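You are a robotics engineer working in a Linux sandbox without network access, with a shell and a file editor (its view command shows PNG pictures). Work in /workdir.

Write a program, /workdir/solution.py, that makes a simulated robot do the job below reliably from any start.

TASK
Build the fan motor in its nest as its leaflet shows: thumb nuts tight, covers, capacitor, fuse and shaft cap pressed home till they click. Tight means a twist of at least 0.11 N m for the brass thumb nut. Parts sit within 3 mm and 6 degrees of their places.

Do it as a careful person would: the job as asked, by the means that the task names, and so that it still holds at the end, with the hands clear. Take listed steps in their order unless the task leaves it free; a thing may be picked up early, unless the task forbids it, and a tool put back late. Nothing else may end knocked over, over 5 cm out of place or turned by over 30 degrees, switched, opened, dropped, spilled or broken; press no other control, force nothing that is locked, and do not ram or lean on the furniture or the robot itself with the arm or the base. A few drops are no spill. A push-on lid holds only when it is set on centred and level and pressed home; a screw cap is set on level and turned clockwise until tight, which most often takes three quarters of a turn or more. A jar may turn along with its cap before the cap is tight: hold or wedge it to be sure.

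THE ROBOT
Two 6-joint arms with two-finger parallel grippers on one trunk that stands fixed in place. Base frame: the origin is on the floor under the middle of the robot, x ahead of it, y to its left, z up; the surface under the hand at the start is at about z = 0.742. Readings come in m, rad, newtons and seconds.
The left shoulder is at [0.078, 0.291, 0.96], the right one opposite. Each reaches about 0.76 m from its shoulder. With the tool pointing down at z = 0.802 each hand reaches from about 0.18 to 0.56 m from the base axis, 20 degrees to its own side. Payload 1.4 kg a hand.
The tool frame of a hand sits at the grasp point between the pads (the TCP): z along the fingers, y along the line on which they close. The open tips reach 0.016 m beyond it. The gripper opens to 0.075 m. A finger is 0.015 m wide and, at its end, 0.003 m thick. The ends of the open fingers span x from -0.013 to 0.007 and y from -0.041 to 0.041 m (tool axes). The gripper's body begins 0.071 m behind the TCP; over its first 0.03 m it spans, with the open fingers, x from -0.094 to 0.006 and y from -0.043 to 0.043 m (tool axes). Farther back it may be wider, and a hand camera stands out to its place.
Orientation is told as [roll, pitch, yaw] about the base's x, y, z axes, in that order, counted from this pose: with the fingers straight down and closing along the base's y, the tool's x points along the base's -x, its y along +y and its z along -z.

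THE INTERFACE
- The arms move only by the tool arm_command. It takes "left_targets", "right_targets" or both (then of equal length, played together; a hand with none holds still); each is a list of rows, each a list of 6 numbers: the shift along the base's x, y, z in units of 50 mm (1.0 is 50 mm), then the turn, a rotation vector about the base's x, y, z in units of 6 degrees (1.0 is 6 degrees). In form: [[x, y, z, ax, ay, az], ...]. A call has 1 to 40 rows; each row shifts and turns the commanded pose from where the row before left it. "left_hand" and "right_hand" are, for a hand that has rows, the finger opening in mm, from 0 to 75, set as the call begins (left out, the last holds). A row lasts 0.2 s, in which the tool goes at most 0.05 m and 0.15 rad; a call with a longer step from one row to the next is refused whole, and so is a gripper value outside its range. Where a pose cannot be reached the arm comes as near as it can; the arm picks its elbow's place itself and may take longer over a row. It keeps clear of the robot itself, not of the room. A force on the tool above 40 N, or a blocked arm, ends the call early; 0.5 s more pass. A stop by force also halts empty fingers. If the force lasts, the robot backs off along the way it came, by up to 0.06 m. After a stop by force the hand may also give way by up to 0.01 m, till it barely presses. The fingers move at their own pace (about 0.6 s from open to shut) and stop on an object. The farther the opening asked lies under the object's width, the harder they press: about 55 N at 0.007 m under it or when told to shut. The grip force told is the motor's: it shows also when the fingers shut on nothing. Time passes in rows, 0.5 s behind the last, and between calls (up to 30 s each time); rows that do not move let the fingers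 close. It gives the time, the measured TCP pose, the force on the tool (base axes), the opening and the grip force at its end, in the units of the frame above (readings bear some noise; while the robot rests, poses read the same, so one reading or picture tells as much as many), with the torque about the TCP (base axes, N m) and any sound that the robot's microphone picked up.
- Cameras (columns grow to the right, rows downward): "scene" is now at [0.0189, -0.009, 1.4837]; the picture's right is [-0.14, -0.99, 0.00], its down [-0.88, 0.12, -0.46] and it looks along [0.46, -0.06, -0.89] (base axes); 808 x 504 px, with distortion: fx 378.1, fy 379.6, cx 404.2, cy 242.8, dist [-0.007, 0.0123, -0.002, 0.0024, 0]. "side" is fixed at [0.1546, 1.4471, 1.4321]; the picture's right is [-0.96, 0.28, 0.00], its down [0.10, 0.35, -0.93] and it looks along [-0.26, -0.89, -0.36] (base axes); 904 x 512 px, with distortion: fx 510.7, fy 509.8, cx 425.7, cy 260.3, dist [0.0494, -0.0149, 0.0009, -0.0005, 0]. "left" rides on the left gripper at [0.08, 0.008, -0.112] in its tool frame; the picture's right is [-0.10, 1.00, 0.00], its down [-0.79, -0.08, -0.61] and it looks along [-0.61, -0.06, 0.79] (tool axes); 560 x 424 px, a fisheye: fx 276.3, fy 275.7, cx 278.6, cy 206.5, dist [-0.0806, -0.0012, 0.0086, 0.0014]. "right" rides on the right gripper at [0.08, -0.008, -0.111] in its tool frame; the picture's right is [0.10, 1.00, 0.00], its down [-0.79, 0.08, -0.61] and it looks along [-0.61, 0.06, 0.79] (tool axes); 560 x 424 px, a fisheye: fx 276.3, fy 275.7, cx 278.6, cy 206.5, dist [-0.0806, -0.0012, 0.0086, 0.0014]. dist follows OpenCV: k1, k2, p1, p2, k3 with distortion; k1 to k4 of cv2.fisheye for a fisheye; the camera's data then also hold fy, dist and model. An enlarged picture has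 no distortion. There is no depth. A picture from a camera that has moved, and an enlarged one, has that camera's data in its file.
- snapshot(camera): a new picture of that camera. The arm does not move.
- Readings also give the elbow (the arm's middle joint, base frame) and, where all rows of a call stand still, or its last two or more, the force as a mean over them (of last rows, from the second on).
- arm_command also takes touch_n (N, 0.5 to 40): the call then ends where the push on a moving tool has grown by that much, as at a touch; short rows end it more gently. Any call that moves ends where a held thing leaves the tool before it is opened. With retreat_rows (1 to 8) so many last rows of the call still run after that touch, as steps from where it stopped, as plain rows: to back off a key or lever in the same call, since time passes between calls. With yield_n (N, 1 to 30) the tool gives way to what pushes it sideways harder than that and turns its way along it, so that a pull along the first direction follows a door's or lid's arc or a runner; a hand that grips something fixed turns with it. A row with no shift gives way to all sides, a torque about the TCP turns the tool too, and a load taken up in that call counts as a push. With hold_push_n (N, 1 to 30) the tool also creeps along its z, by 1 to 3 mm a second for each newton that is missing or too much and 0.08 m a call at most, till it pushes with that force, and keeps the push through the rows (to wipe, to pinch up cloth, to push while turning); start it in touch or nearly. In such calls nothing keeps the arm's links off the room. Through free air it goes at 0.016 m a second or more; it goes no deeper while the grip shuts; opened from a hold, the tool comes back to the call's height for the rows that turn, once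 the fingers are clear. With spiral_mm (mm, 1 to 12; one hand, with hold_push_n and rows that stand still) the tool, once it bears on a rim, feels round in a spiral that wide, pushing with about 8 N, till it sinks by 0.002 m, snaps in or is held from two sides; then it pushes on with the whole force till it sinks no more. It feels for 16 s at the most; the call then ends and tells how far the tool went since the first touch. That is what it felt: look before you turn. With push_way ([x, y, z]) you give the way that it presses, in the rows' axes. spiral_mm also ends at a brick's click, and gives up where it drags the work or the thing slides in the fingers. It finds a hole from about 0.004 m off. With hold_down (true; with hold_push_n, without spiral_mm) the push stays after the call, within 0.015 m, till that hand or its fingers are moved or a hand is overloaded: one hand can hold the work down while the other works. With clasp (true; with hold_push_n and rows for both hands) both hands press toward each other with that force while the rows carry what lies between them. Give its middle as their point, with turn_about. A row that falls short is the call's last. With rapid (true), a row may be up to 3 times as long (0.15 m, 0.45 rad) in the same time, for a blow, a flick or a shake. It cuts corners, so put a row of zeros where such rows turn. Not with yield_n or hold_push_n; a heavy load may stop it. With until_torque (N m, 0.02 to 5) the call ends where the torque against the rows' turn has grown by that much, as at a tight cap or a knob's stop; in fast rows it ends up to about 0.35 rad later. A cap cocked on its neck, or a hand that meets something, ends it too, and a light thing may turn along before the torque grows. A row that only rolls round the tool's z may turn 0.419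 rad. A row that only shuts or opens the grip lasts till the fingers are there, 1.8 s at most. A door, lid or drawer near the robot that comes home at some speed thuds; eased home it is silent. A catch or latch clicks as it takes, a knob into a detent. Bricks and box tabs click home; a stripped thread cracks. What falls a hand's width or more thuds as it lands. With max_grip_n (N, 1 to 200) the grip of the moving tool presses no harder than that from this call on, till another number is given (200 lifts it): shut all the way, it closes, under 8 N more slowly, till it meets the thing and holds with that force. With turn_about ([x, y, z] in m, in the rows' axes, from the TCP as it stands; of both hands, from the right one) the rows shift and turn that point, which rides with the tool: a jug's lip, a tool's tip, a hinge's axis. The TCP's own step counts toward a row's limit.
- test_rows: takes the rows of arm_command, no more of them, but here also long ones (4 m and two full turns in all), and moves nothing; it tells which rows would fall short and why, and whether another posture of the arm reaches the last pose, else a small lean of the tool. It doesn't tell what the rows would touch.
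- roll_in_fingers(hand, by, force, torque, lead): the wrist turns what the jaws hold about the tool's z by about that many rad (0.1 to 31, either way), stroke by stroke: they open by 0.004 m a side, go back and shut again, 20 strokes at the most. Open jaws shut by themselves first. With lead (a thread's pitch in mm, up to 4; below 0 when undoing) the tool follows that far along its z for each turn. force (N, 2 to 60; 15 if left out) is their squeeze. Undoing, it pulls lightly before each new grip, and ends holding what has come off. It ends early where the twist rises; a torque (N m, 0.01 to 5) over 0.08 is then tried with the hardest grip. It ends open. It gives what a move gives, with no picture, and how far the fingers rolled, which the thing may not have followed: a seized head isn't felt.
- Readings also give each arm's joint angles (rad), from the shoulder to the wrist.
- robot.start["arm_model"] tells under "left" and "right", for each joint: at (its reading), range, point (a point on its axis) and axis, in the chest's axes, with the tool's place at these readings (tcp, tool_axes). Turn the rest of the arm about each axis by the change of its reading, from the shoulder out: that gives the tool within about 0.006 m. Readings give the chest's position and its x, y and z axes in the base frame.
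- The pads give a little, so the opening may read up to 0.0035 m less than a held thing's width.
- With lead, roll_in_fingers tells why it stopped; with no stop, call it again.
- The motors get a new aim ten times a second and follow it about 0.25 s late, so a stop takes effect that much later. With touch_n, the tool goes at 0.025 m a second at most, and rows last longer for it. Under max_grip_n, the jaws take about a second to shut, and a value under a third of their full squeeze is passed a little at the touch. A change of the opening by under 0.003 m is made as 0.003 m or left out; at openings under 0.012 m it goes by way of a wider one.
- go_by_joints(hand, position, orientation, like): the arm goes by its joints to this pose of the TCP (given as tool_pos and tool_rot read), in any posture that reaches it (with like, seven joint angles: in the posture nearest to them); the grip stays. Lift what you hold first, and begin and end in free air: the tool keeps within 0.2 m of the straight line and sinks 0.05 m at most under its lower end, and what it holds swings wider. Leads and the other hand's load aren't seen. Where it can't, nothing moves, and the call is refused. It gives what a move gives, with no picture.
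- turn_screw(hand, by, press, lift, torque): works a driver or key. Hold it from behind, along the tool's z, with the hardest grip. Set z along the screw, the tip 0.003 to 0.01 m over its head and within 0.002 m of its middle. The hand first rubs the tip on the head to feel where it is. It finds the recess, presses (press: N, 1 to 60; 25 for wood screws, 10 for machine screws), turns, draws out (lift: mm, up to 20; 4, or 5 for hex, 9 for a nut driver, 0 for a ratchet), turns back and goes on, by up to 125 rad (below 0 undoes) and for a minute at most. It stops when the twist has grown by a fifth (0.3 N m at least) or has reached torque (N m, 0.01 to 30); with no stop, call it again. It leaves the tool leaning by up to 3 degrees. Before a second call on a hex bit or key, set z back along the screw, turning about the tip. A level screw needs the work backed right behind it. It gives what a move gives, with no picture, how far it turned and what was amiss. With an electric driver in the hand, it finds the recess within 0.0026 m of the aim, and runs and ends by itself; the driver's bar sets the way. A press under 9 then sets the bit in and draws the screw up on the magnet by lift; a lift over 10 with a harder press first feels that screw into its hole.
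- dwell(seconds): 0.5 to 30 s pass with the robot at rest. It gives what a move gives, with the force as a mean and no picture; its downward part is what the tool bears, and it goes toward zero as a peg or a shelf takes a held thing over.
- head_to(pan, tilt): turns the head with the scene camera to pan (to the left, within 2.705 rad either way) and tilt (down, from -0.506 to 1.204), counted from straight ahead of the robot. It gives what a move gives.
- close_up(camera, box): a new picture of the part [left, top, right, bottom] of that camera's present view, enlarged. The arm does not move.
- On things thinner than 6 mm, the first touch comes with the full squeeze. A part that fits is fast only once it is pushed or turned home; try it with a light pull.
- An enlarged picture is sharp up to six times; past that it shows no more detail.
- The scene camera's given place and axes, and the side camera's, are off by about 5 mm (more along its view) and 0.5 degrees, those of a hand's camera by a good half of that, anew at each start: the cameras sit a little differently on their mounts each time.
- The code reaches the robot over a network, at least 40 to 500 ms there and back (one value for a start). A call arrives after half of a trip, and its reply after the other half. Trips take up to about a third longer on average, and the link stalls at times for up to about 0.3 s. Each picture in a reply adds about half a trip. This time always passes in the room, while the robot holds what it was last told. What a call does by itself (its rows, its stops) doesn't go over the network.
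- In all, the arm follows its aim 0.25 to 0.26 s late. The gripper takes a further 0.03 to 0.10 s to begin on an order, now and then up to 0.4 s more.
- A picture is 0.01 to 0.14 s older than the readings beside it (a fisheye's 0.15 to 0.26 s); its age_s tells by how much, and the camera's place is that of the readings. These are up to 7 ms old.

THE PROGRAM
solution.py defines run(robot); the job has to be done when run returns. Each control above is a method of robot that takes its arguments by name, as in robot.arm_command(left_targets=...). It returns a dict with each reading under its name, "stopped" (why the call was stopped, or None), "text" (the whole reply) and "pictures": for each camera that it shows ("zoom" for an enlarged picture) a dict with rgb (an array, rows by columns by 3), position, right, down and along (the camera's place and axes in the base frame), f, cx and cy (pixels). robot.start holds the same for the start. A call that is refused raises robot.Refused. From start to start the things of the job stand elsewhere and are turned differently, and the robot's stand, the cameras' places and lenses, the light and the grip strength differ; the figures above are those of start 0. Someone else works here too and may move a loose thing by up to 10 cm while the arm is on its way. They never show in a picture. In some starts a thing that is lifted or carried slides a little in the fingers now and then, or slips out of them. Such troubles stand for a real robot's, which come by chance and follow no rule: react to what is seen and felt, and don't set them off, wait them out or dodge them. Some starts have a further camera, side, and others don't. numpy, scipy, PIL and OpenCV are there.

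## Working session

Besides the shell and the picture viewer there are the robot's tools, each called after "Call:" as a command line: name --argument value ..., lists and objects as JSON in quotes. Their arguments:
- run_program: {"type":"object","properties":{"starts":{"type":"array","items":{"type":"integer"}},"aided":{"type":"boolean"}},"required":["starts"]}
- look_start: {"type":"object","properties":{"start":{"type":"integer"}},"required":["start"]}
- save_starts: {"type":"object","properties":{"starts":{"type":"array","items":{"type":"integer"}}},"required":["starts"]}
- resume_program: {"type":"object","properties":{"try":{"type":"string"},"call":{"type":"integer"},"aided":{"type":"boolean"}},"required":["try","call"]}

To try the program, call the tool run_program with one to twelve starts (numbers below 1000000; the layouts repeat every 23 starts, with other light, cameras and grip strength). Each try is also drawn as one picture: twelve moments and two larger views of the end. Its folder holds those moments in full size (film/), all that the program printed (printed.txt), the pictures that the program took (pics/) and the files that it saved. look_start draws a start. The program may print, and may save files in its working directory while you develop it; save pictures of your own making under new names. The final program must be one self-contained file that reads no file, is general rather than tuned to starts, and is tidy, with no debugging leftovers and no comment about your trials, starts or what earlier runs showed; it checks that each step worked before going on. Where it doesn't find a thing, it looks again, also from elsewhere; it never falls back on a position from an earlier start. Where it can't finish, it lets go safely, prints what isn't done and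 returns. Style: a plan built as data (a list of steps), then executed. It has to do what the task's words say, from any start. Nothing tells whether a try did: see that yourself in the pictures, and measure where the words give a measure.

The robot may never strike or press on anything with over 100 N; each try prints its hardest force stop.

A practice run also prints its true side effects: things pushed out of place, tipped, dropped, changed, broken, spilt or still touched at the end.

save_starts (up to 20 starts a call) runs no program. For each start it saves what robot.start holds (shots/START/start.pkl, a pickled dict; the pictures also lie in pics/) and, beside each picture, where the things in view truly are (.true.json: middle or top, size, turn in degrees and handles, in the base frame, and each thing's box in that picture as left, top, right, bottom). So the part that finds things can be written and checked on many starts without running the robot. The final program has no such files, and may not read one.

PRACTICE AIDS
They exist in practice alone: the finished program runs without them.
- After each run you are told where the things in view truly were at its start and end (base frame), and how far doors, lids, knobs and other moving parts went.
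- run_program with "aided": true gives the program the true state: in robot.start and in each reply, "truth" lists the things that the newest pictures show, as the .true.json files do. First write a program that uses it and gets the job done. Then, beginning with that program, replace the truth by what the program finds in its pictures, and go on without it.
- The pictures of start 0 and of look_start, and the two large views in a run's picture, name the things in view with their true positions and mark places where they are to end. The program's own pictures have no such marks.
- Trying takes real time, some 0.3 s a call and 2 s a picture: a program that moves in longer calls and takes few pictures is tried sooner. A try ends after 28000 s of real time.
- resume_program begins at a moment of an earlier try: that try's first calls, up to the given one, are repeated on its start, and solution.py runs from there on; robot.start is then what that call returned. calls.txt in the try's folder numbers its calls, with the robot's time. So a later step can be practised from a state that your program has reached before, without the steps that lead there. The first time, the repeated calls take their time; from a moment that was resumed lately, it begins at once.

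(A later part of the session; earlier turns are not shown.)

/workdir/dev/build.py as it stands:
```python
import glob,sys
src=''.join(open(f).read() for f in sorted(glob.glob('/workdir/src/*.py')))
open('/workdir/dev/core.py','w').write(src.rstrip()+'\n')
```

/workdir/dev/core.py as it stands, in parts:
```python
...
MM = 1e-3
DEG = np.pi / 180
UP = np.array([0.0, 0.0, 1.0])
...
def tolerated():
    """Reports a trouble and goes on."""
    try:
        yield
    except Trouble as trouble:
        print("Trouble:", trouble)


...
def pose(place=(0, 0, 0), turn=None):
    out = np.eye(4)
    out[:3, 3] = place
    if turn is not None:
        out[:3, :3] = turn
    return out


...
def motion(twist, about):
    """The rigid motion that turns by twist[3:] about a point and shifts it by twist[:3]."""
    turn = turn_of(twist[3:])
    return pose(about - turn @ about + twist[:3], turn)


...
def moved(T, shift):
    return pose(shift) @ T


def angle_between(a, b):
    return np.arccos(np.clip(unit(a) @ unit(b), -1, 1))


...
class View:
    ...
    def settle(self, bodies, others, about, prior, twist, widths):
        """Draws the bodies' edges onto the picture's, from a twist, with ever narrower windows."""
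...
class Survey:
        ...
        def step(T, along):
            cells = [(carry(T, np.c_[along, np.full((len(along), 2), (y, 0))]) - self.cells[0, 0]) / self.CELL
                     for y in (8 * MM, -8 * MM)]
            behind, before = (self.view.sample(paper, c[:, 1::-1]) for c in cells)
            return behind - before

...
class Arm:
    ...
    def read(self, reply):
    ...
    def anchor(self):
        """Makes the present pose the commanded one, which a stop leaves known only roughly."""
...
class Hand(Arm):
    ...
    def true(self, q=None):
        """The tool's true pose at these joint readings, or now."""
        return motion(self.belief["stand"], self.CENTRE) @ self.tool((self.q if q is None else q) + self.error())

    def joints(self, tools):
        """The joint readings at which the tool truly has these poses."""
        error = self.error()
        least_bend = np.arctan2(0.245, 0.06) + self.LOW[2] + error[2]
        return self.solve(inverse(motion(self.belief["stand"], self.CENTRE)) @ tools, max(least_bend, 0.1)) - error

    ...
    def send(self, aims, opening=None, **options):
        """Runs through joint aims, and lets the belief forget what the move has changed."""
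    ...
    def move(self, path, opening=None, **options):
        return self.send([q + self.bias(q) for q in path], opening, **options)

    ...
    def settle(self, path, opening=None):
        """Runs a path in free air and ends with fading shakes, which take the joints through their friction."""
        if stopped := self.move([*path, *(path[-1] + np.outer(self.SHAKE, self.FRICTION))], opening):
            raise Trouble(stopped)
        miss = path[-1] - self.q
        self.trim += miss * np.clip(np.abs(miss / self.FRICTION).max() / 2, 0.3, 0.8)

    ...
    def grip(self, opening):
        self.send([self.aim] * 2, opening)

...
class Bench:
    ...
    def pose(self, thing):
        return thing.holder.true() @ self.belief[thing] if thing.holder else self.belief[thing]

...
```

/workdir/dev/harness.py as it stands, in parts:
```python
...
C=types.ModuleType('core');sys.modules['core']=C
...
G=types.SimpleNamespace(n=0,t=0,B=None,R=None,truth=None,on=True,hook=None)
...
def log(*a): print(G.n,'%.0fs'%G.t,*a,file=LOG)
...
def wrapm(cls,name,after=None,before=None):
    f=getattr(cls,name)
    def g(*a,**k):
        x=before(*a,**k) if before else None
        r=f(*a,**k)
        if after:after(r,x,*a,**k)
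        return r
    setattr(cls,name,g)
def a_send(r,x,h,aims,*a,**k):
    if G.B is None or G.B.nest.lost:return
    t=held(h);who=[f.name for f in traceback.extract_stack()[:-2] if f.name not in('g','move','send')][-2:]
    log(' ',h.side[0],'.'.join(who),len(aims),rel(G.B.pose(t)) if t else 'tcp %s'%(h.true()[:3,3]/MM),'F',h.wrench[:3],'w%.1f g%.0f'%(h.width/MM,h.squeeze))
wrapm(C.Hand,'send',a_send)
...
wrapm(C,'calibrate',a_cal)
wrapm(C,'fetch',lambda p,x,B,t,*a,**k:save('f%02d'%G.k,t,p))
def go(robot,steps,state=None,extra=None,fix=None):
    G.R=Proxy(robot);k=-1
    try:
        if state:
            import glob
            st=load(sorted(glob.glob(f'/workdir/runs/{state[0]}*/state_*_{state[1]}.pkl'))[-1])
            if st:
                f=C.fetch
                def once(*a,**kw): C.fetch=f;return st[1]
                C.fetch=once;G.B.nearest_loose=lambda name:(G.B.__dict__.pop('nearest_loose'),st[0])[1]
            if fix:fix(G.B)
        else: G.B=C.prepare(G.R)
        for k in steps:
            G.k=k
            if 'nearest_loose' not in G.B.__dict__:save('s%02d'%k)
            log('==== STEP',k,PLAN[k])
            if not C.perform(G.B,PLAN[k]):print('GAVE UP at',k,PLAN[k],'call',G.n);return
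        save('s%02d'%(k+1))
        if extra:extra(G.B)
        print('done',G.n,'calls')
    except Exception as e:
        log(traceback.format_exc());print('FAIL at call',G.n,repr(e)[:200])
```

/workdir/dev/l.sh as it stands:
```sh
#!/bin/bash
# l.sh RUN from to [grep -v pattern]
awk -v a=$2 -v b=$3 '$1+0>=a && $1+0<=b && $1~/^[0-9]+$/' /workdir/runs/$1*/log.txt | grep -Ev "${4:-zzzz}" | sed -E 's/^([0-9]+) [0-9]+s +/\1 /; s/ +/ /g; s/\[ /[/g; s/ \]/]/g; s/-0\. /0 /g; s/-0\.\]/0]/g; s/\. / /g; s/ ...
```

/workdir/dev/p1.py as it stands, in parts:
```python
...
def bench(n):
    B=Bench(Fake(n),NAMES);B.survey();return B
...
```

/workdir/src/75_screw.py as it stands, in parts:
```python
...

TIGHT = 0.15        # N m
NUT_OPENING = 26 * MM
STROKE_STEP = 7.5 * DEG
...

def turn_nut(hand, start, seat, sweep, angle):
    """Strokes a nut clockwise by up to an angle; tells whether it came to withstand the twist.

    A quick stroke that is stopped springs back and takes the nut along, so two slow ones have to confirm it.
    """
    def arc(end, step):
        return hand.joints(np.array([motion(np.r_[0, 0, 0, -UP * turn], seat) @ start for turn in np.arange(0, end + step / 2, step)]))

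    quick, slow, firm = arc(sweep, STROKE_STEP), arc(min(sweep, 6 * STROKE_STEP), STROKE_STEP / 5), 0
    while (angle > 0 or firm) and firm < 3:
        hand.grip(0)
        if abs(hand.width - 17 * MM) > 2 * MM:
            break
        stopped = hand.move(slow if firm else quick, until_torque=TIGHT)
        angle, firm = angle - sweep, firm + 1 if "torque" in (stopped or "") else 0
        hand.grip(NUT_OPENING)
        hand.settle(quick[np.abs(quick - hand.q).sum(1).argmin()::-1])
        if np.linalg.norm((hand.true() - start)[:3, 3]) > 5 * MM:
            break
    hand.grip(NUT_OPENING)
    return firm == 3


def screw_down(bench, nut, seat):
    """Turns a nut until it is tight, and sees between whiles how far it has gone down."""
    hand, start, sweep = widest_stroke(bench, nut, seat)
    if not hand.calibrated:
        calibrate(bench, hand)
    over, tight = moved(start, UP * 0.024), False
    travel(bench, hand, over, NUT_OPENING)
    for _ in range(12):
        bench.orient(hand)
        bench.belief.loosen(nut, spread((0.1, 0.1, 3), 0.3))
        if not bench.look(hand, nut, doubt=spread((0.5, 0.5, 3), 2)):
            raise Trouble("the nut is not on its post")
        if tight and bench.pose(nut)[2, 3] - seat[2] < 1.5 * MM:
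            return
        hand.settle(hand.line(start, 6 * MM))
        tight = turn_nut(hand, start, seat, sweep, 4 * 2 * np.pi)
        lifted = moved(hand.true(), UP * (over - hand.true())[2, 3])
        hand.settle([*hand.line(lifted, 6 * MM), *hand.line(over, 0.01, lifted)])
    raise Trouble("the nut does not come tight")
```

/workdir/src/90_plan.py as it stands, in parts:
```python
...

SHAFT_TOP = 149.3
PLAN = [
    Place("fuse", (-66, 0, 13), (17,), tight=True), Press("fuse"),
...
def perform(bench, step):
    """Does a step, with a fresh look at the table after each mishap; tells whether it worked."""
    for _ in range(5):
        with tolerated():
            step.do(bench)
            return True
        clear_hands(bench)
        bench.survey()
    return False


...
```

Call:
resume_program --try "022_start0" --call 340 --aided true

```text
start 0: the program ran to its end; ended at 1115 s after 155 calls; force stops 0; side effects: none; picture: runs/029_start0/film.png
truly, at the start (base frame, m): stator middle [0.415, 0.197, 0.763], turned 93.0 degrees; rotor middle [0.228, -0.089, 0.809], turned 179.0 degrees; front motor shield middle [0.378, -0.149, 0.756], turned -91.0 degrees; bronze bush middle [0.33, 0.227, 0.752], turned -24.0 degrees; felt ring middle [0.327, 0.165, 0.75], turned 34.0 degrees; red spacer middle [0.456, -0.113, 0.748], turned -16.0 degrees; bronze bush middle [0.535, 0.214, 0.752], turned -158.0 degrees; felt ring middle [0.258, 0.174, 0.75], turned -10.0 degrees; red spacer middle [0.49, 0.253, 0.748], turned -175.0 degrees; brass thumb nut middle [0.524, 0.01, 0.749], turned 156.0 degrees; brass thumb nut middle [0.532, -0.271, 0.749], turned -44.0 degrees; brass thumb nut middle [0.5, -0.114, 0.749], turned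 82.0 degrees; brass thumb nut middle [0.311, -0.07, 0.749], turned 128.0 degrees; black bearing cover middle [0.31, 0.086, 0.754], turned -167.0 degrees; blue bearing cover middle [0.259, -0.18, 0.754], turned 12.0 degrees; black capacitor middle [0.289, 0.002, 0.751], turned 65.0 degrees
truly, at the end (base frame, m): stator middle [0.439, 0.016, 0.801], turned 90.0 degrees; rotor middle [0.439, 0.016, 0.824], turned 174.0 degrees; front motor shield middle [0.439, 0.015, 0.824], turned -90.0 degrees; bronze bush middle [0.33, 0.227, 0.752], turned -24.0 degrees; felt ring middle [0.258, 0.174, 0.75], turned -10.0 degrees; brass thumb nut middle [0.524, 0.01, 0.749], turned 156.0 degrees; brass thumb nut middle [0.5, -0.114, 0.749], turned 82.0 degrees; brass thumb nut middle [0.408, -0.016, 0.837], turned -99.0 degrees; black bearing cover middle [0.44, 0.016, 0.768], turned 150.0 degrees; blue bearing cover middle [0.259, -0.18, 0.754], turned 12.0 degrees; black capacitor middle [0.289, 0.002, 0.751], turned 65.0 degrees; white thermal fuse middle [0.413, -0.262, 0.749], turned -53.0 degrees; yellow shaft cap middle [0.539, -0.081, 0.75], turned -162.0 degrees; rear motor frame middle [0.44, 0.016, 0.796], turned -90.0 degrees; drilled block middle [0.515, -0.179, 0.764], turned 90.0 degrees; fan motor leaflet middle [0.682, 0.002, 0.875], turned -87.0 degrees
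FAIL at call 495 SystemError()
```

```bash
cd /workdir; grep " X " runs/029*/log.txt | cut -d' ' -f4- | tr -s ' '; grep -i "heard\|crack" runs/029*/log.txt | head
```

```text
lean 32.0
in 64 [-4. -7. 11.] [-0.3 -0.7 1.8] 
in 68 [ -3. -14. 14.] [ 0.1 -0.1 2.2] 
in 72 [-2. 1. 16.] [0.7 1. 1.8] [155.0]
in 76 [ -6. -11. 15.] [-0.4 -0.4 2.3] 
in 80 [ -7. -11. 19.] [-0.8 -0.4 3.7] 
in 84 [-6. -8. 19.] [-0.7 -1.1 3.3] [144.0]
in 88 [-8. -5. 23.] [ 0.1 -0.8 3.3] 
in 92 [-3. -1. 16.] [0.2 1. 2.4] 
in 96 [-6. 5. 19.] [ 0.7 1.2 -0.2] [140.0]
in 100 [-9. 0. 17.] [ 1.1 1. -0.4] 
in 104 [ 0. 2. 23.] [-0.5 0.4 -1. ] 
in 108 [-7. -2. 28.] [-1.2 -0.5 0.1] [135.0]
in 112 [-9. -2. 32.] [ 0.6 0.6 -0.6] 
in 116 [-13. -10. 34.] [-0.2 -1.3 0.2] 
in 120 [-15. -7. 23.] [ 0. -0.1 -0.2] [130.0]
in 124 [-12. -3. 19.] [0. 1.2 0.7] 
in 128 [ 0. 1. 22.] [-0.9 -1.3 -0.3] 
out 98 [ 6. 6. -19.] [1.1 1.3 1. ] 
out 96 [ 3. 1. -27.] [-0.1 0.2 0.7] [131.0]
out 94 [ 6. 12. -25.] [-0.4 -1.1 0.5] 
out 92 [ 12. 9. -18.] [0.5 0.5 0.4] 
out 90 [ 3. 13. -26.] [ 0.1 -0.2 0.4] [136.0]
out 88 [ 11. 17. -21.] [ 0.1 -0.5 0.8] 
out 86 [ 4. 7. -16.] [-0.4 -0.2 -0.5] 
out 84 [ 14. 16. -21.] [0.3 0.8 0.3] [142.0]
out 82 [ 14. 13. -14.] [ 0.6 -0.8 0.7] 
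out 80 [ 12. 19. -17.] [ 0.5 -0.9 0.7] 
out 78 [12. 18. -8.] [ 0.6 -0.7 -0.1] [148.0]
out 76 [ 6. 10. -18.] [ 0.8 -0.1 -1.4] 
out 74 [ 5. 3. -14.] [-1.1 0.6 -1.1] 
out 72 [ 4. 10. -10.] [ 1.4 0.5 -1.7] [154.0]
grip 10 9.2 [2. 4. 9.] [-147.0] [159.0]
grip 20 16.6 [-2. 2. 8.] [-142.0] [156.0]
grip 35 34.3 [ 4. -1. 22.] [-146.0] [140.0]
grip 200 55.3 [-12. 9. 11.] [-161.0] [127.0]
tight 0.12 True [2] 0.08
tight 0.1 True [2] 0.04
tight 0.08 True [3] 0.05
tight 0.06 True [2] 0.03
tight 0.04 False [180] 0.19
free 0.1 True [13] 0.0
free 0.08 False [180] 0.05
free 0.06 True [96] 0.04
free 0.04 True [88] 0.06
```

```bash
cd /workdir
python - <<'E'
import re
s=open('src/75_screw.py').read()
a=s.index('def turn_nut');b=s.index('def screw_down')
s=s[:a]+'''def turn_nut(hand, start, seat, sweep, angle):
    """Strokes a nut clockwise by an angle, or till the fingers slip on it; gives the twist that it then bears."""
    def arc(end, step):
        return hand.joints(np.array([motion(np.r_[0, 0, 0, -UP * turn], seat) @ start for turn in np.arange(0, end + step / 2, step)]))

    def stroke(opening, legs):
        """Turns leg by leg, opens and goes back; gives the twist after each leg, or nothing if the hold was bad."""
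        hand.grip(opening)
        twists = []
        for leg in legs:
            if abs(hand.width - max(opening, 17 * MM)) > 2 * MM or hand.move(leg):
                break
            twists.append(hand.wrench[5])
        hand.grip(NUT_OPENING)
        hand.settle(whole[np.abs(whole - hand.q).sum(1).argmin()::-1])
        return twists if np.linalg.norm((hand.true() - start)[:3, 3]) < 5 * MM else []

    whole, steps, firm = arc(sweep, STROKE_STEP), arc(min(sweep, 35 * DEG), 4 * DEG)[1:, None], 0
    for _ in range(int(angle / sweep) + 1):
        twists = stroke(0, [whole])
        if not twists:
            return 0
        firm = firm + 1 if twists[0] > 0.09 else 0
        if firm == 2:
            break
    idle, loaded = stroke(NUT_OPENING, steps)[2:], stroke(0, steps)[2:]
    return np.mean(loaded) - np.mean(idle) if idle and loaded else 0


'''+s[b:]
s=s.replace('over, tight = moved(start, UP * 0.024), False','over, twist = moved(start, UP * 0.024), 0')
s=s.replace('''        if tight and bench.pose(nut)[2, 3] - seat[2] < 1.5 * MM:
            return
''','''        height = bench.pose(nut)[2, 3] - seat[2]
        if twist > TIGHT and height < 1.5 * MM:
            return
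''')
s=s.replace('tight = turn_nut(hand, start, seat, sweep, 4 * 2 * np.pi)','twist = turn_nut(hand, start, seat, sweep, 2 * np.pi * (max(height, 0) / THREAD_PITCH + 2))')
s=s.replace('TIGHT = 0.15        # N m\n','TIGHT = 0.125       # N m\nTHREAD_PITCH = 0.8 * MM\n').replace('range(12):\n        bench.orient','range(8):\n        bench.orient')
open('src/75_screw.py','w').write(s)
s=open('dev/harness.py').read()
s=s.replace("wrapm(C,'fetch',","wrapm(C,'turn_nut',lambda r,x,h,st,se,sw,an:log('TWIST %.3f sweep %.0f lean %.0f asked %.1f turns'%(r,sw/DEG,angle_between(st[:3,2],-UP)/DEG,an/6.28)))\nwrapm(C,'fetch',")
s=s.replace("'w%.1f g%.0f'%(h.width/MM,h.squeeze))","'w%.1f g%.0f'%(h.width/MM,h.squeeze),'Tz%.2f'%h.wrench[5] if 'stroke' in who else '')")
s=s.replace("def go(robot,steps,state=None,extra=None,fix=None):\n","def go(robot,steps,state=None,extra=None,fix=None,tries=2):\n    C.TRIES=tries\n")
open('dev/harness.py','w').write(s)
s=open('src/90_plan.py').read()
s=s.replace("for _ in range(5):\n        with tolerated():\n            step.do","for _ in range(TRIES):\n        with tolerated():\n            step.do").replace("SHAFT_TOP = 149.3\n","TRIES = 5\nSHAFT_TOP = 149.3\n")
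open('src/90_plan.py','w').write(s)
E
python dev/build.py; cat dev/s.sh
cat > solution.py <<'E'
import sys;sys.path.insert(0,'/workdir/dev')
from harness import *
def fix(B):
    for h in B.hands:h.read(G.R.start);h.anchor()
    h=B.hands[1];h.send([h.aim],.026,max_grip_n=200)
def run(robot):
    go(robot,[21,*range(14,20),*range(22,29)],state=('tmp',340),fix=fix)
E
```

```text
#!/bin/bash
# s.sh RUN : one line per step
python3 - "$@" <<'P'
import sys,glob,re
for d in sorted(sum((glob.glob(f'/workdir/runs/{a}*') for a in sys.argv[1:]),[])):
    print('#',d.split('/')[-1]);out=[]
    for l in open(d+'/log.txt'):
        m=re.match(r'(\d+) (\d+)s +(.*)',l)
        if not m:
            if 'Error' in l and out:out[-1]+=' '+l.strip()[:100]
            continue
        n,t,x=m.groups()
        if x.startswith('==== STEP'):
            w=x.split();out.append(f"{w[2]}@{n} {w[5] if w[3]=='set' else w[3]}")
        elif not out:continue
        elif x.startswith('PLAN'):
            p=re.search(r'(left|right) pitch (\S+) final (\w)',x);out[-1]+=' '+(p[1][0]+p[2]+('' if p[3]=='T' else '*') if p else 'NONE') if 'open' not in x or 'held' not in x else ''
        elif 'enter.rub' in x:out[-1]+='r'
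        elif 'enter.glide' in x:out[-1]+='^'
        elif 'turn_nut.stroke' in x:out[-1]+='s'
        elif 'thumb.rub' in x:out[-1]+=' THUMB'
        elif x.startswith('STOPPED'):out[-1]+='T' if 'torque' in x else f' [{n} stop '+x.split('): ')[-1][:22]+']'
        elif x.startswith('TEXT heard'):out[-1]+=' ('+x[12:30].strip()+')'
        elif x.startswith('PRINT'):out[-1]+=f' !{n} '+x[6:70].replace('Trouble: ','')
        elif x.startswith('SURVEY'):out[-1]+=' '+x[7:]
    print('; '.join(re.sub(r's{4,}',lambda m:f's{len(m[0])}',o) for o in out if not re.fullmatch(r'\S+ press',o)),'| end',n,t+'s')
P
```

Call:
resume_program --try "022_start0" --call 340

```text
start 0: the program ran to its end; ended at 2429 s after 699 calls; force stops 0; side effects: none; picture: runs/030_start0/film.png
truly, at the start (base frame, m): stator middle [0.415, 0.197, 0.763], turned 93.0 degrees; rotor middle [0.228, -0.089, 0.809], turned 179.0 degrees; front motor shield middle [0.378, -0.149, 0.756], turned -91.0 degrees; bronze bush middle [0.33, 0.227, 0.752], turned -24.0 degrees; felt ring middle [0.327, 0.165, 0.75], turned 34.0 degrees; red spacer middle [0.456, -0.113, 0.748], turned -16.0 degrees; bronze bush middle [0.535, 0.214, 0.752], turned -158.0 degrees; felt ring middle [0.258, 0.174, 0.75], turned -10.0 degrees; red spacer middle [0.49, 0.253, 0.748], turned -175.0 degrees; brass thumb nut middle [0.524, 0.01, 0.749], turned 156.0 degrees; brass thumb nut middle [0.532, -0.271, 0.749], turned -44.0 degrees; brass thumb nut middle [0.5, -0.114, 0.749], turned 82.0 degrees; brass thumb nut middle [0.311, -0.07, 0.749], turned 128.0 degrees; black bearing cover middle [0.31, 0.086, 0.754], turned -167.0 degrees; blue bearing cover middle [0.259, -0.18, 0.754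], turned 12.0 degrees; black capacitor middle [0.289, 0.002, 0.751], turned 65.0 degrees
truly, at the end (base frame, m): stator middle [0.439, 0.016, 0.801], turned 90.0 degrees; rotor middle [0.439, 0.016, 0.824], turned 173.0 degrees; front motor shield middle [0.439, 0.016, 0.824], turned -90.0 degrees; bronze bush middle [0.439, 0.015, 0.839], turned -55.0 degrees; felt ring middle [0.317, 0.092, 0.75], turned -24.0 degrees; brass thumb nut middle [0.471, -0.016, 0.836], turned 39.0 degrees; brass thumb nut middle [0.408, 0.047, 0.836], turned -117.0 degrees; brass thumb nut middle [0.471, 0.047, 0.836], turned 57.0 degrees; brass thumb nut middle [0.408, -0.016, 0.836], turned 86.0 degrees; black bearing cover middle [0.44, 0.016, 0.768], turned 150.0 degrees; blue bearing cover middle [0.259, -0.18, 0.754], turned 12.0 degrees; black capacitor middle [0.289, 0.002, 0.751], turned 65.0 degrees; white thermal fuse middle [0.413, -0.262, 0.749], turned -53.0 degrees; yellow shaft cap middle [0.539, -0.081, 0.75], turned -162.0 degrees; dish middle [0.275, -0.671, 0.748], turned -90.0 degrees; white mini guard middle [0.375, -0.401, 0.769], turned -90.0 degrees
GAVE UP at 24 set the felt ring in call 1039
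```

```bash
cd /workdir; sed -i "s/elif 'turn_nut.stroke' in x:out\[-1\]+='s'/elif x.startswith('TWIST'):w=x.split();out[-1]+=f' tw{w[1]}\/{w[3]}'/" dev/s.sh; dev/s.sh 030; grep TWIST runs/030*/log.txt; grep "turn_nut.stroke" runs/030*/log.txt | awk '{printf "%s ", $NF}' | sed 's/Tz//g; s/0\./\./g' | cut -c1-1500
```

```text
# 030_start0
21@343 screw [349 stop the held thing left th] tw0.000/180 tw0.193/180; 14@391 nut r40>40 r41>41rrr; 15@419 screw tw0.000/82 tw0.163/82; 16@566 nut r20>20 r20>20r; 17@588 screw tw0.000/68 tw0.000/68 tw0.000/68 tw0.000/68 tw0.223/68; 18@811 nut r12>12 r12>12r; 19@835 screw tw0.219/180; 22@923 bush l16>16 l16>16rrrrrrrrrrrrrrrrrr; 24@1006 felt r16>16 [1018 stop the held thing left th] !1022 the felt ring is not in the fingers r17>16* !1025 the felt ring is not in the fingers r16>16* lost ['felt ring'] !1035 no felt ring is in sight lost ['felt ring'] | end 1039 2425s
352 834s TWIST 0.000 sweep 180 lean 32 asked 2.9 turns
388 905s TWIST 0.193 sweep 180 lean 32 asked 2.6 turns
491 1169s TWIST 0.000 sweep 82 lean 40 asked 8.1 turns
563 1330s TWIST 0.163 sweep 82 lean 40 asked 4.3 turns
596 1405s TWIST 0.000 sweep 68 lean 20 asked 7.4 turns
652 1552s TWIST 0.000 sweep 68 lean 20 asked 7.2 turns
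680 1625s TWIST 0.000 sweep 68 lean 20 asked 2.5 turns
772 1832s TWIST 0.000 sweep 68 lean 20 asked 3.6 turns
808 1890s TWIST 0.223 sweep 68 lean 20 asked 2.0 turns
920 2224s TWIST 0.219 sweep 180 lean 32 asked 9.6 turns
.04 .35 .31 .00 .00 -.01 .03 .02 -.01 .03 .04 .06 .38 .28 .23 .16 .17 .21 .25 .26 .23 .04 .05 .05 .09 .02 .09 .05 .06 .05 .06 .04 .07 .08 .04 .02 .05 .07 .05 .05 .02 .07 .04 .07 .05 .02 .07 .36 .38 .03 .01 .03 .02 .03 .03 .02 .03 .03 .13 .09 .10 .28 .18 .20 .19 .16 .22 .05 .07 .07 -.01 .09 .04 .05 .02 .01 .07 .03 .05 .01 .05 .02 .03 .04 .06 .06 .06 .04 .02 .03 .05 .05 .05 .04 .00 .06 .06 .05 .02 .02 .03 .23 .27 .01 -.01 .01 .00 -.01 .00 .02 .04 .05 .19 .25 .33 .37 .32 .23 .16 .16 .33 .27 .24 .02 .03 .02 .03 .05 .01 .02 .06 .00 .19 .27 .31 .36 .33 .24 .16 .14 .21 .08 .06 .05 .07 .01 .05 .05 .05 .06 .06 .05 .04 .15 .20 .04 .05 .01 .03 .03 .02 .01 .01 .00 .12 .22 .29 .18 .15 .24 .31 .26 .21 
```

View /workdir/runs/030_start0/film.png

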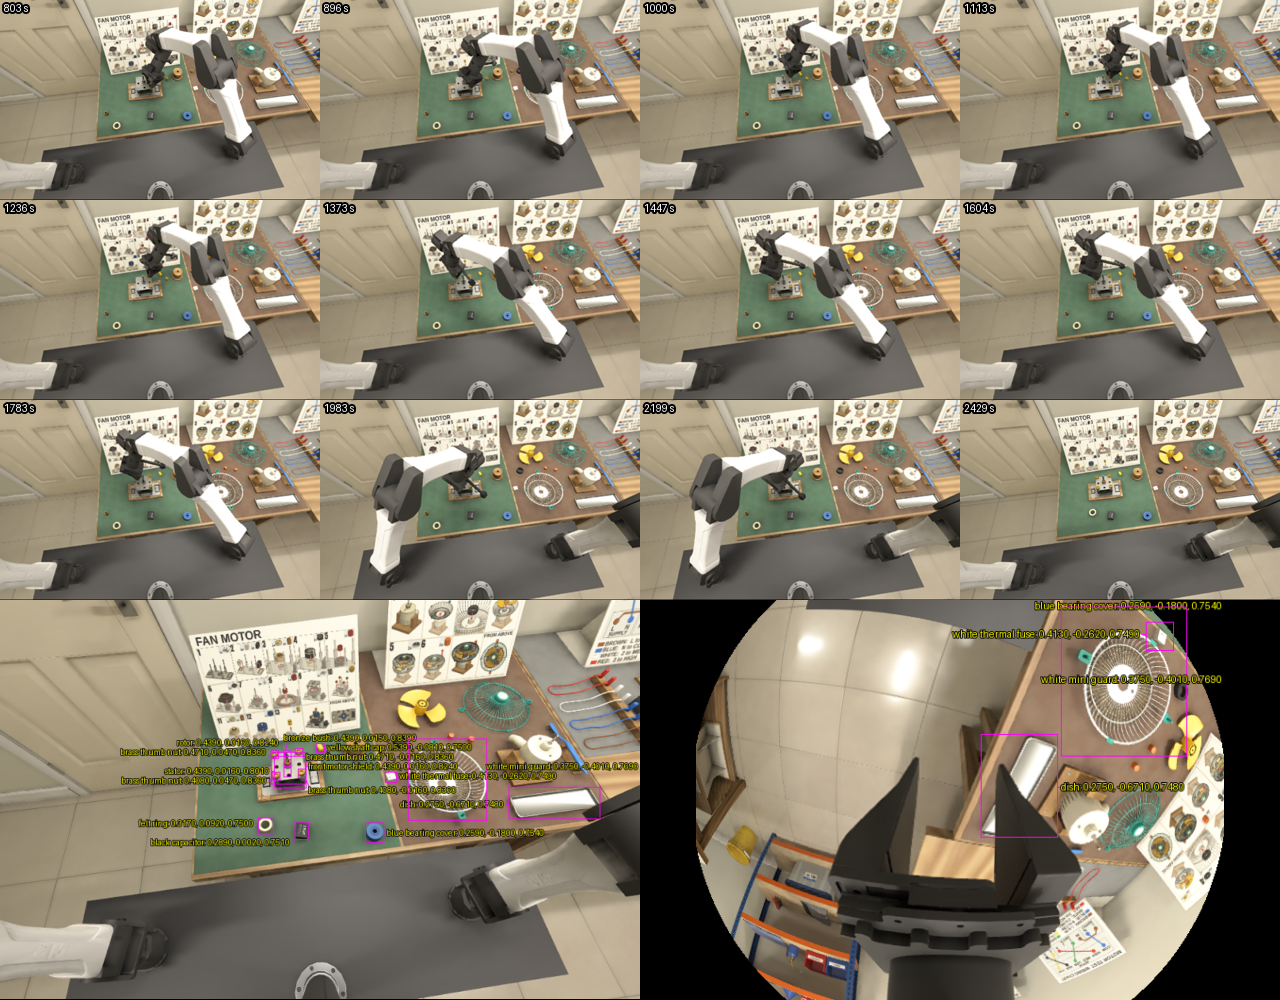

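```bash
cd /workdir; for r in "484 491" "592 596" "648 652" "768 772"; do dev/l.sh 030 $r "see nest|grip" | cut -c1-100; echo; done; dev/l.sh 030 934 1040 "see nest|see rotor" | cut -c1-130
```

```text
485 r turn_nut.stroke 12 tcp [474.9 -14.8 847] F [2.5 1.6 -0.3] w16.8 g55 Tz0.05
487 r stroke.settle 27 tcp [482 -20.1 853.9] F [-1.1 -0.7 0.6] w25.8 g0 Tz0.02
489 r turn_nut.stroke 12 tcp [474 -15.3 853.6] F [1.6 -0.1 0.6] w16.5 g55 Tz0.07
491 r stroke.settle 27 tcp [481.6 -19.2 855.5] F [-1.3 -0.6 -0.1] w26.7 g0 Tz0.01
491 TWIST 0.000 sweep 82 lean 40 asked 8.1 turns

592 r screw_down.settle 19 tcp [477.8 45.4 852.5] F [-0.6 -0.9 -0.1] w26.4 g0 
594 r turn_nut.stroke 10 tcp [474.6 49.5 853.2] F [-2.4 -2.4 0.3] w16.5 g55 Tz0.05
596 r stroke.settle 25 tcp [478.4 46.8 856.4] F [-2 -2.1 -0.8] w26.7 g0 Tz0.00
596 TWIST 0.000 sweep 68 lean 20 asked 7.4 turns

648 r stroke.settle 25 tcp [476.9 45.8 852.3] F [2.2 1.9 0.7] w26.7 g0 Tz-0.01
650 r turn_nut.stroke 10 tcp [473.9 49.9 852.2] F [-2.7 -2.1 0.2] w16.8 g56 Tz0.05
652 r stroke.settle 25 tcp [476.8 47.4 854.7] F [-1 0.7 0.4] w25.8 g0 Tz-0.01
652 TWIST 0.000 sweep 68 lean 20 asked 7.2 turns

768 r turn_nut.stroke 1 tcp [478 49.1 854.4] F [2.6 1.2 3.3] w16.5 g55 Tz0.16
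769 r turn_nut.stroke 1 tcp [477.7 49 854.2] F [1.6 1.3 1.1] w16.5 g55 Tz0.16
770 r turn_nut.stroke 1 tcp [477.3 49.2 854.1] F [0.1 -1 1.7] w16.5 g55 Tz0.33
772 r stroke.settle 21 tcp [475.8 44.9 850.6] F [-0.6 -0.5 -0.1] w26.4 g0 Tz0.02
772 TWIST 0.000 sweep 68 lean 20 asked 3.6 turns

935 see bush ok sup 0.89 n193 d [0.2 -0.2 -0.3] [0 0 0] at [0.8 -2.5 156.7] tilt [0.1 0.9] yaw 60.2
936 l line_up.settle 16 at [-2.3 1.2 156.3] tilt [0.1 0.1] yaw 60.1 F [1.4 -0.2 -0.2] w14.5 g56 
938 see bush ok sup 0.88 n194 d [0.1 -0.1 -0.1] [0 0 0] at [-2 1.4 156.4] tilt [0.1 0.2] yaw 60.1
939 l enter.rub 18 at [-0.8 0.7 147.3] tilt [0.1 0.2] yaw 59.9 F [-0.4 0.7 -0.5] w14.5 g55 
941 see bush ok sup 0.88 n211 d [0.1 -0.1 -0.2] [0 0 0] at [-1 0.7 147] tilt [0.2 0.4] yaw 59.9
942 l enter.rub 33 at [1 0.5 96.9] tilt [0.1 0] yaw 60.1 F [-2.2 1.7 0.2] w14.5 g55 
944 see bush ok sup 0.85 n157 d [0 0.1 0.1] [-0.1 -0.1 0] at [-0.1 0.4 97.4] tilt [0.1 0.2] yaw 60.3
945 l enter.rub 15 at [0 0.4 96.3] tilt [0.3 0] yaw 60.2 F [-0.2 0.2 0.2] w14.5 g55 
947 see bush ok sup 0.86 n164 d [0.1 -0.1 -0.2] [-0.1 0 0] at [-0.3 0.8 96] tilt [0.2 0.1] yaw 60.3
948 l enter.rub 15 at [0.1 0.4 96] tilt [0.3 0.3] yaw 60.2 F [0.2 0.1 1.4] w14.5 g55 
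950 see bush ok sup 0.85 n168 d [0 0 0] [0 0 0] at [-0.4 0.9 95.9] tilt [0.3 0.3] yaw 60.3
951 l enter.rub 15 at [0.2 0.3 95.9] tilt [0.2 0] yaw 60.1 F [1.6 0.1 2] w14.5 g55 
953 see bush ok sup 0.85 n156 d [0 0 0] [0 0 0] at [-0.2 0.9 95.9] tilt [0.2 0] yaw 60.2
954 l enter.rub 15 at [0.1 0.7 95.9] tilt [0.3 -0.1] yaw 60.0 F [-0.5 0.6 -0.2] w14.5 g54 
956 see bush ok sup 0.84 n163 d [0.1 -0.1 -0.2] [0 0 0] at [-0.1 1 95.7] tilt [0.3 0] yaw 60.0
957 l enter.rub 15 at [0.1 0.7 95.6] tilt [0.3 -0.1] yaw 60.0 F [-0.2 0.5 2.1] w14.5 g55 
959 see bush ok sup 0.84 n168 d [-0.1 0 0] [0.2 0.1 0] at [-0.2 0.9 95.5] tilt [0.5 0.1] yaw 60.0
960 l enter.rub 15 at [0.5 0.5 95.5] tilt [0.5 0.1] yaw 60.2 F [-1.1 1 -0.2] w14.5 g55 
962 see bush ok sup 0.83 n168 d [-0.1 0.1 0.1] [0 0 0] at [-0.1 0.9 95.4] tilt [0.5 0.1] yaw 60.3
963 l enter.rub 15 at [0.3 0.5 95.4] tilt [0.1 -0.6] yaw 60.2 F [0.4 0.4 -0.5] w14.5 g54 
965 see bush ok sup 0.85 n150 d [0.1 -0.1 -0.1] [-0.1 -0.1 0] at [0 0.9 95.3] tilt [0 -0.6] yaw 60.3
966 l enter.rub 15 at [0 0.8 95.4] tilt [0.4 -0.3] yaw 60.1 F [1 0.3 1.4] w14.5 g56 
968 see bush ok sup 0.84 n167 d [0 0.1 0.1] [0 0 0] at [0 0.9 95.3] tilt [0.3 -0.3] yaw 60.1
969 l enter.rub 15 at [0.5 0.4 95.2] tilt [0.2 -0.5] yaw 60.4 F [1.6 0.1 0.1] w14.5 g55 
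971 see bush ok sup 0.83 n143 d [0 0 -0.1] [0.1 0.1 0] at [0 0.8 95.2] tilt [0.3 -0.5] yaw 60.5
972 l enter.rub 15 at [0.4 0.4 95.2] tilt [0.5 -0.5] yaw 60.4 F [0.7 -0.4 1.2] w14.5 g55 
974 see bush ok sup 0.82 n152 d [0 0 0] [0 0 0] at [0 0.9 95.2] tilt [0.5 -0.5] yaw 60.4
975 l enter.rub 15 at [-0.1 0.9 95.1] tilt [0.4 -0.8] yaw 60.1 F [1.2 -0.7 1.2] w14.5 g55 
977 see bush ok sup 0.80 n141 d [0 0 0.1] [0 0 0] at [0 0.8 95.1] tilt [0.4 -0.8] yaw 60.1
978 l enter.rub 15 at [0 0.9 95.1] tilt [0.5 -0.5] yaw 60.2 F [1.1 -0.1 2.1] w14.5 g55 
980 see bush ok sup 0.81 n148 d [0 0 0] [0 0 0] at [0 0.8 95.1] tilt [0.5 -0.4] yaw 60.2
981 l enter.rub 15 at [0.5 0.4 95.1] tilt [0.3 -0.6] yaw 60.2 F [0.9 0.1 1.5] w14.5 g55 
983 see bush ok sup 0.82 n147 d [0.1 -0.1 -0.1] [0 0 0] at [0 0.8 95] tilt [0.4 -0.6] yaw 60.2
984 l enter.rub 15 at [0.3 0.5 95] tilt [0.5 -0.5] yaw 60.2 F [1.2 -0.3 2.3] w14.5 g55 
986 see bush ok sup 0.82 n148 d [0 0 0] [0 0 0] at [0 0.7 95] tilt [0.5 -0.5] yaw 60.2
987 l enter.rub 15 at [0.4 0.5 94.9] tilt [0.2 -0.9] yaw 60.3 F [0.6 0.5 1] w14.5 g55 
989 see bush ok sup 0.81 n134 d [0 0 0] [0 0 0] at [0.1 0.7 94.9] tilt [0.2 -0.9] yaw 60.3
990 l enter.rub 15 at [0.3 0.5 94.8] tilt [0.3 -0.7] yaw 60.2 F [1.8 1.2 2.3] w14.5 g55 
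992 see bush ok sup 0.80 n140 d [0.2 -0.2 -0.2] [0 -0.1 0] at [0.2 0.7 94.7] tilt [0.3 -0.7] yaw 60.2
993 l lower.rub 18 at [-0.3 1.2 93.7] tilt [0.4 -0.5] yaw 60.2 F [0 -0.6 5.2] w14.5 g56 
994 l press.push 3 at [-0.5 1.2 93.5] tilt [0.4 -0.5] yaw 60.1 F [-0.5 0.3 6] w14.5 g55 
995 l press.push 3 at [-0.8 0.9 91.8] tilt [0.4 -0.5] yaw 60.2 F [0.1 0.7 9.7] w14.5 g55 
996 l press.push 3 at [-0.3 0.4 90.5] tilt [0.5 -0.3] yaw 60.2 F [-2.2 1.5 11.3] w14.5 g55 
997 l press.push 3 at [-0.9 0.1 88.1] tilt [0.5 -0.2] yaw 60.1 F [-1.2 1.6 14.8] w14.5 g55 
998 l press.push 3 at [-1.3 -0.1 85.8] tilt [0.5 0.1] yaw 60.2 F [-2.3 1.9 19.7] w14.5 g55 
999 l press.push 3 at [-0.7 -0.9 85.3] tilt [0.5 0.3] yaw 60.0 F [-0.1 2 22.8] w14.5 g55 
1000 l press.push 4 at [0.1 1.6 87.7] tilt [0.1 -0.3] yaw 60.1 F [-2 0.9 1.8] w14.5 g55 
1001 l do.let_go 2 tcp [445.8 18.9 860.2] F [-0.6 0.9 -0.9] w14.5 g56 
1002 l let_go.grip 2 tcp [445.9 18.9 860.2] F [-0.6 0.5 -0.5] w21.5 g0 
1003 l let_go.glide 8 tcp [446.1 19.7 879.6] F [-1.5 1.3 -0.7] w21.5 g0 
1004 l inspect.settle 16 tcp [448 18.1 881.6] F [-0.3 0.9 0] w21.5 g0 
1006 see bush ok sup 0.81 n164 d [0.5 0.1 1.3] [0.3 0 0] at [-0.1 0.5 88.1] tilt [0.3 0] yaw 60.0
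1006 ==== STEP 23 press the bush home
1006 ==== STEP 24 set the felt ring in
1006 PLAN felt ring right pitch 16>16 final True cost 5.9 open 50 goal at [0 0 96.8] tilt [0 0] yaw 0.0
1007 l travel.park 27 tcp [108.7 531.1 997] F [0.3 0.4 1.6] w21.5 g0 
1009 r travel.settle 53 tcp [259.5 168.1 802.2] F [-0.8 0.8 0.1] w49.6 g0 
1010 see felt ring ok sup 0.73 n314 d [4 0.4 3.5] [1.5 0.1 0.1] at [-156.9 -182.6 0] tilt [0.7 0.2] yaw 90.0
1011 r take.settle 16 tcp [261.2 163 805.8] F [1.1 1.2 0.2] w49.6 g0 
1012 see felt ring ok sup 0.74 n317 d [0.7 0.1 0.7] [0.3 0.1 -0.3] at [-156.6 -182.3 0] tilt [0.8 0.3] yaw 89.8
1013 r take.settle 16 tcp [258.4 158.2 800.6] F [-0.7 -1.3 -0.4] w49.6 g0 
1014 see felt ring ok sup 0.75 n326 d [-0.7 0.7 0] [0.2 0 0] at [-156.6 -182.5 0] tilt [0.9 0.4] yaw 89.7
1015 r take.glide 10 tcp [263.3 171 771.9] F [-1.3 -3 0.1] w49.6 g0 
1016 r home_in.nudge 2 tcp [264 172.7 771] F [0.6 0.1 -0.1] w49.6 g0 
1017 r home_in.nudge 2 tcp [263 170.2 767.6] F [-0.6 -0.4 0.9] w49.6 g0 
1018 STOPPED stopped in row 2 (right hand): the held thing left the tool; the commanded pose is now the measured one
1019 r take.grip 2 tcp [263.1 170.5 767.9] F [0 0.3 0.7] w31.0 g2 
1020 r take.settle 20 at [-155.2 -177.6 35.3] tilt [1 0.8] yaw 89.4 F [0.4 1.5 0.3] w31.0 g2 
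1021 see felt ring NO sup 0.44 n432 d [0.6 1.8 0.5] [-2.7 0.1 -0.2] at [-155.2 -177.6 35.3] tilt [1 0.8] yaw 89.4
1021 see felt ring NO sup 0.43 n431 d [0.6 1.8 0.6] [-2.8 -0.1 -0.4] at [-155.2 -177.6 35.3] tilt [1 0.8] yaw 89.4
1022 see felt ring NO sup 0.52 n322 d [1.1 3.3 0.8] [7.5 -1.1 0.4] at [-151.1 -178.7 36.1] tilt [-13.3 4.9] yaw 89.0
1022 PRINT Trouble: the felt ring is not in the fingers
1022 PLAN felt ring right pitch 17>16 final False cost 1.7 open 38 goal at [-73.1 -126.2 0] tilt [0 0] yaw 74.8
1023 r travel.settle 22 at [-71.7 -124.7 21] tilt [0.2 0.1] yaw 74.8 F [-0.1 0.3 -0.8] w31.0 g2 
1024 see felt ring NO sup 0.47 n430 d [0.3 0.5 1.1] [-3.2 2.6 -1.3] at [-71.7 -124.7 21] tilt [0.2 0.1] yaw 74.8
1024 see felt ring NO sup 0.47 n430 d [0.3 0.5 1.1] [-3.2 2.7 -1.4] at [-71.7 -124.7 21] tilt [0.2 0.1] yaw 74.8
1025 see felt ring NO sup 0.51 n317 d [0.9 1.5 0.4] [-2.8 1.5 -0.2] at [-71.7 -124.7 21] tilt [0.2 0.1] yaw 74.8
1025 PRINT Trouble: the felt ring is not in the fingers
1025 PLAN felt ring right pitch 16>16 final False cost 1.7 open 38 goal at [-73.1 -126.2 0] tilt [0 0] yaw 74.8
1026 r travel.settle 16 at [-72 -124.6 21.3] tilt [-0.1 0.1] yaw 74.6 F [0.2 -1 0.1] w31.0 g2 
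1027 r set_aside.glide 8 at [-76.5 -123.3 2.6] tilt [0.9 -0.4] yaw 75.0 F [-0.1 0.4 1.1] w31.0 g2 
1028 r set_aside.let_go 2 tcp [321.6 89.9 770.5] F [-0.4 0.4 -0.2] w31.0 g3 
1029 r let_go.grip 2 tcp [321.8 89.8 770.4] F [0.3 0.5 0.2] w46.1 g0 
1030 r let_go.glide 10 tcp [321.3 89.7 802.9] F [1 1.4 -0.8] w46.1 g0 
1031 r clear_hands.park 29 tcp [120.1 -508.3 1001.1] F [0.4 1.5 0.1] w46.1 g0 
1035 SURVEY lost ['felt ring']
1035 PRINT Trouble: no felt ring is in sight
1039 SURVEY lost ['felt ring']
```

```bash
cd /workdir; cat dev/v.py; python - <<'E'
import cv2,numpy as np
r='/workdir/runs/030_start0/'
a=[cv2.resize(cv2.imread(r+f),(460,460)) for f in('look_1021.jpg','look_1024.jpg')]
b=cv2.imread(r+'raw_1024.png')[::-1,::-1];a.append(cv2.resize(b,(460,460)))
s=cv2.imread(r+'survey_1035.jpg');print(s.shape)
s=cv2.resize(s,(1380,int(1380*s.shape[0]/s.shape[1])))[200:700]
cv2.imwrite('pics/a.png',np.vstack([np.hstack(a),s]))
E
```

```text
# contact sheet of look_N.jpg: v.py RUN n n n  (prefix r for raw)
import sys,cv2,glob,numpy as np
d=glob.glob(f'/workdir/runs/{sys.argv[1]}*')[0];S=int(sys.argv[2]);ims=[]
for n in sys.argv[3:]:
    if n[0]=='r':im=(255*(cv2.imread(f'{d}/raw_{n[1:]}.png')[::-1,::-1]/255.)**.75).astype(np.uint8)
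    else:im=cv2.imread(f'{d}/look_{n}.jpg')
    im=cv2.resize(im,(S,S),interpolation=cv2.INTER_AREA);cv2.putText(im,n,(4,16),0,.55,(0,255,255),2);ims.append(im)
c=min(len(ims),1700//S)
while len(ims)%c:ims.append(ims[0]*0)
cv2.imwrite('/workdir/pics/a.png',np.vstack([np.hstack(ims[k:k+c]) for k in range(0,len(ims),c)]))
(994, 1592, 3)
```

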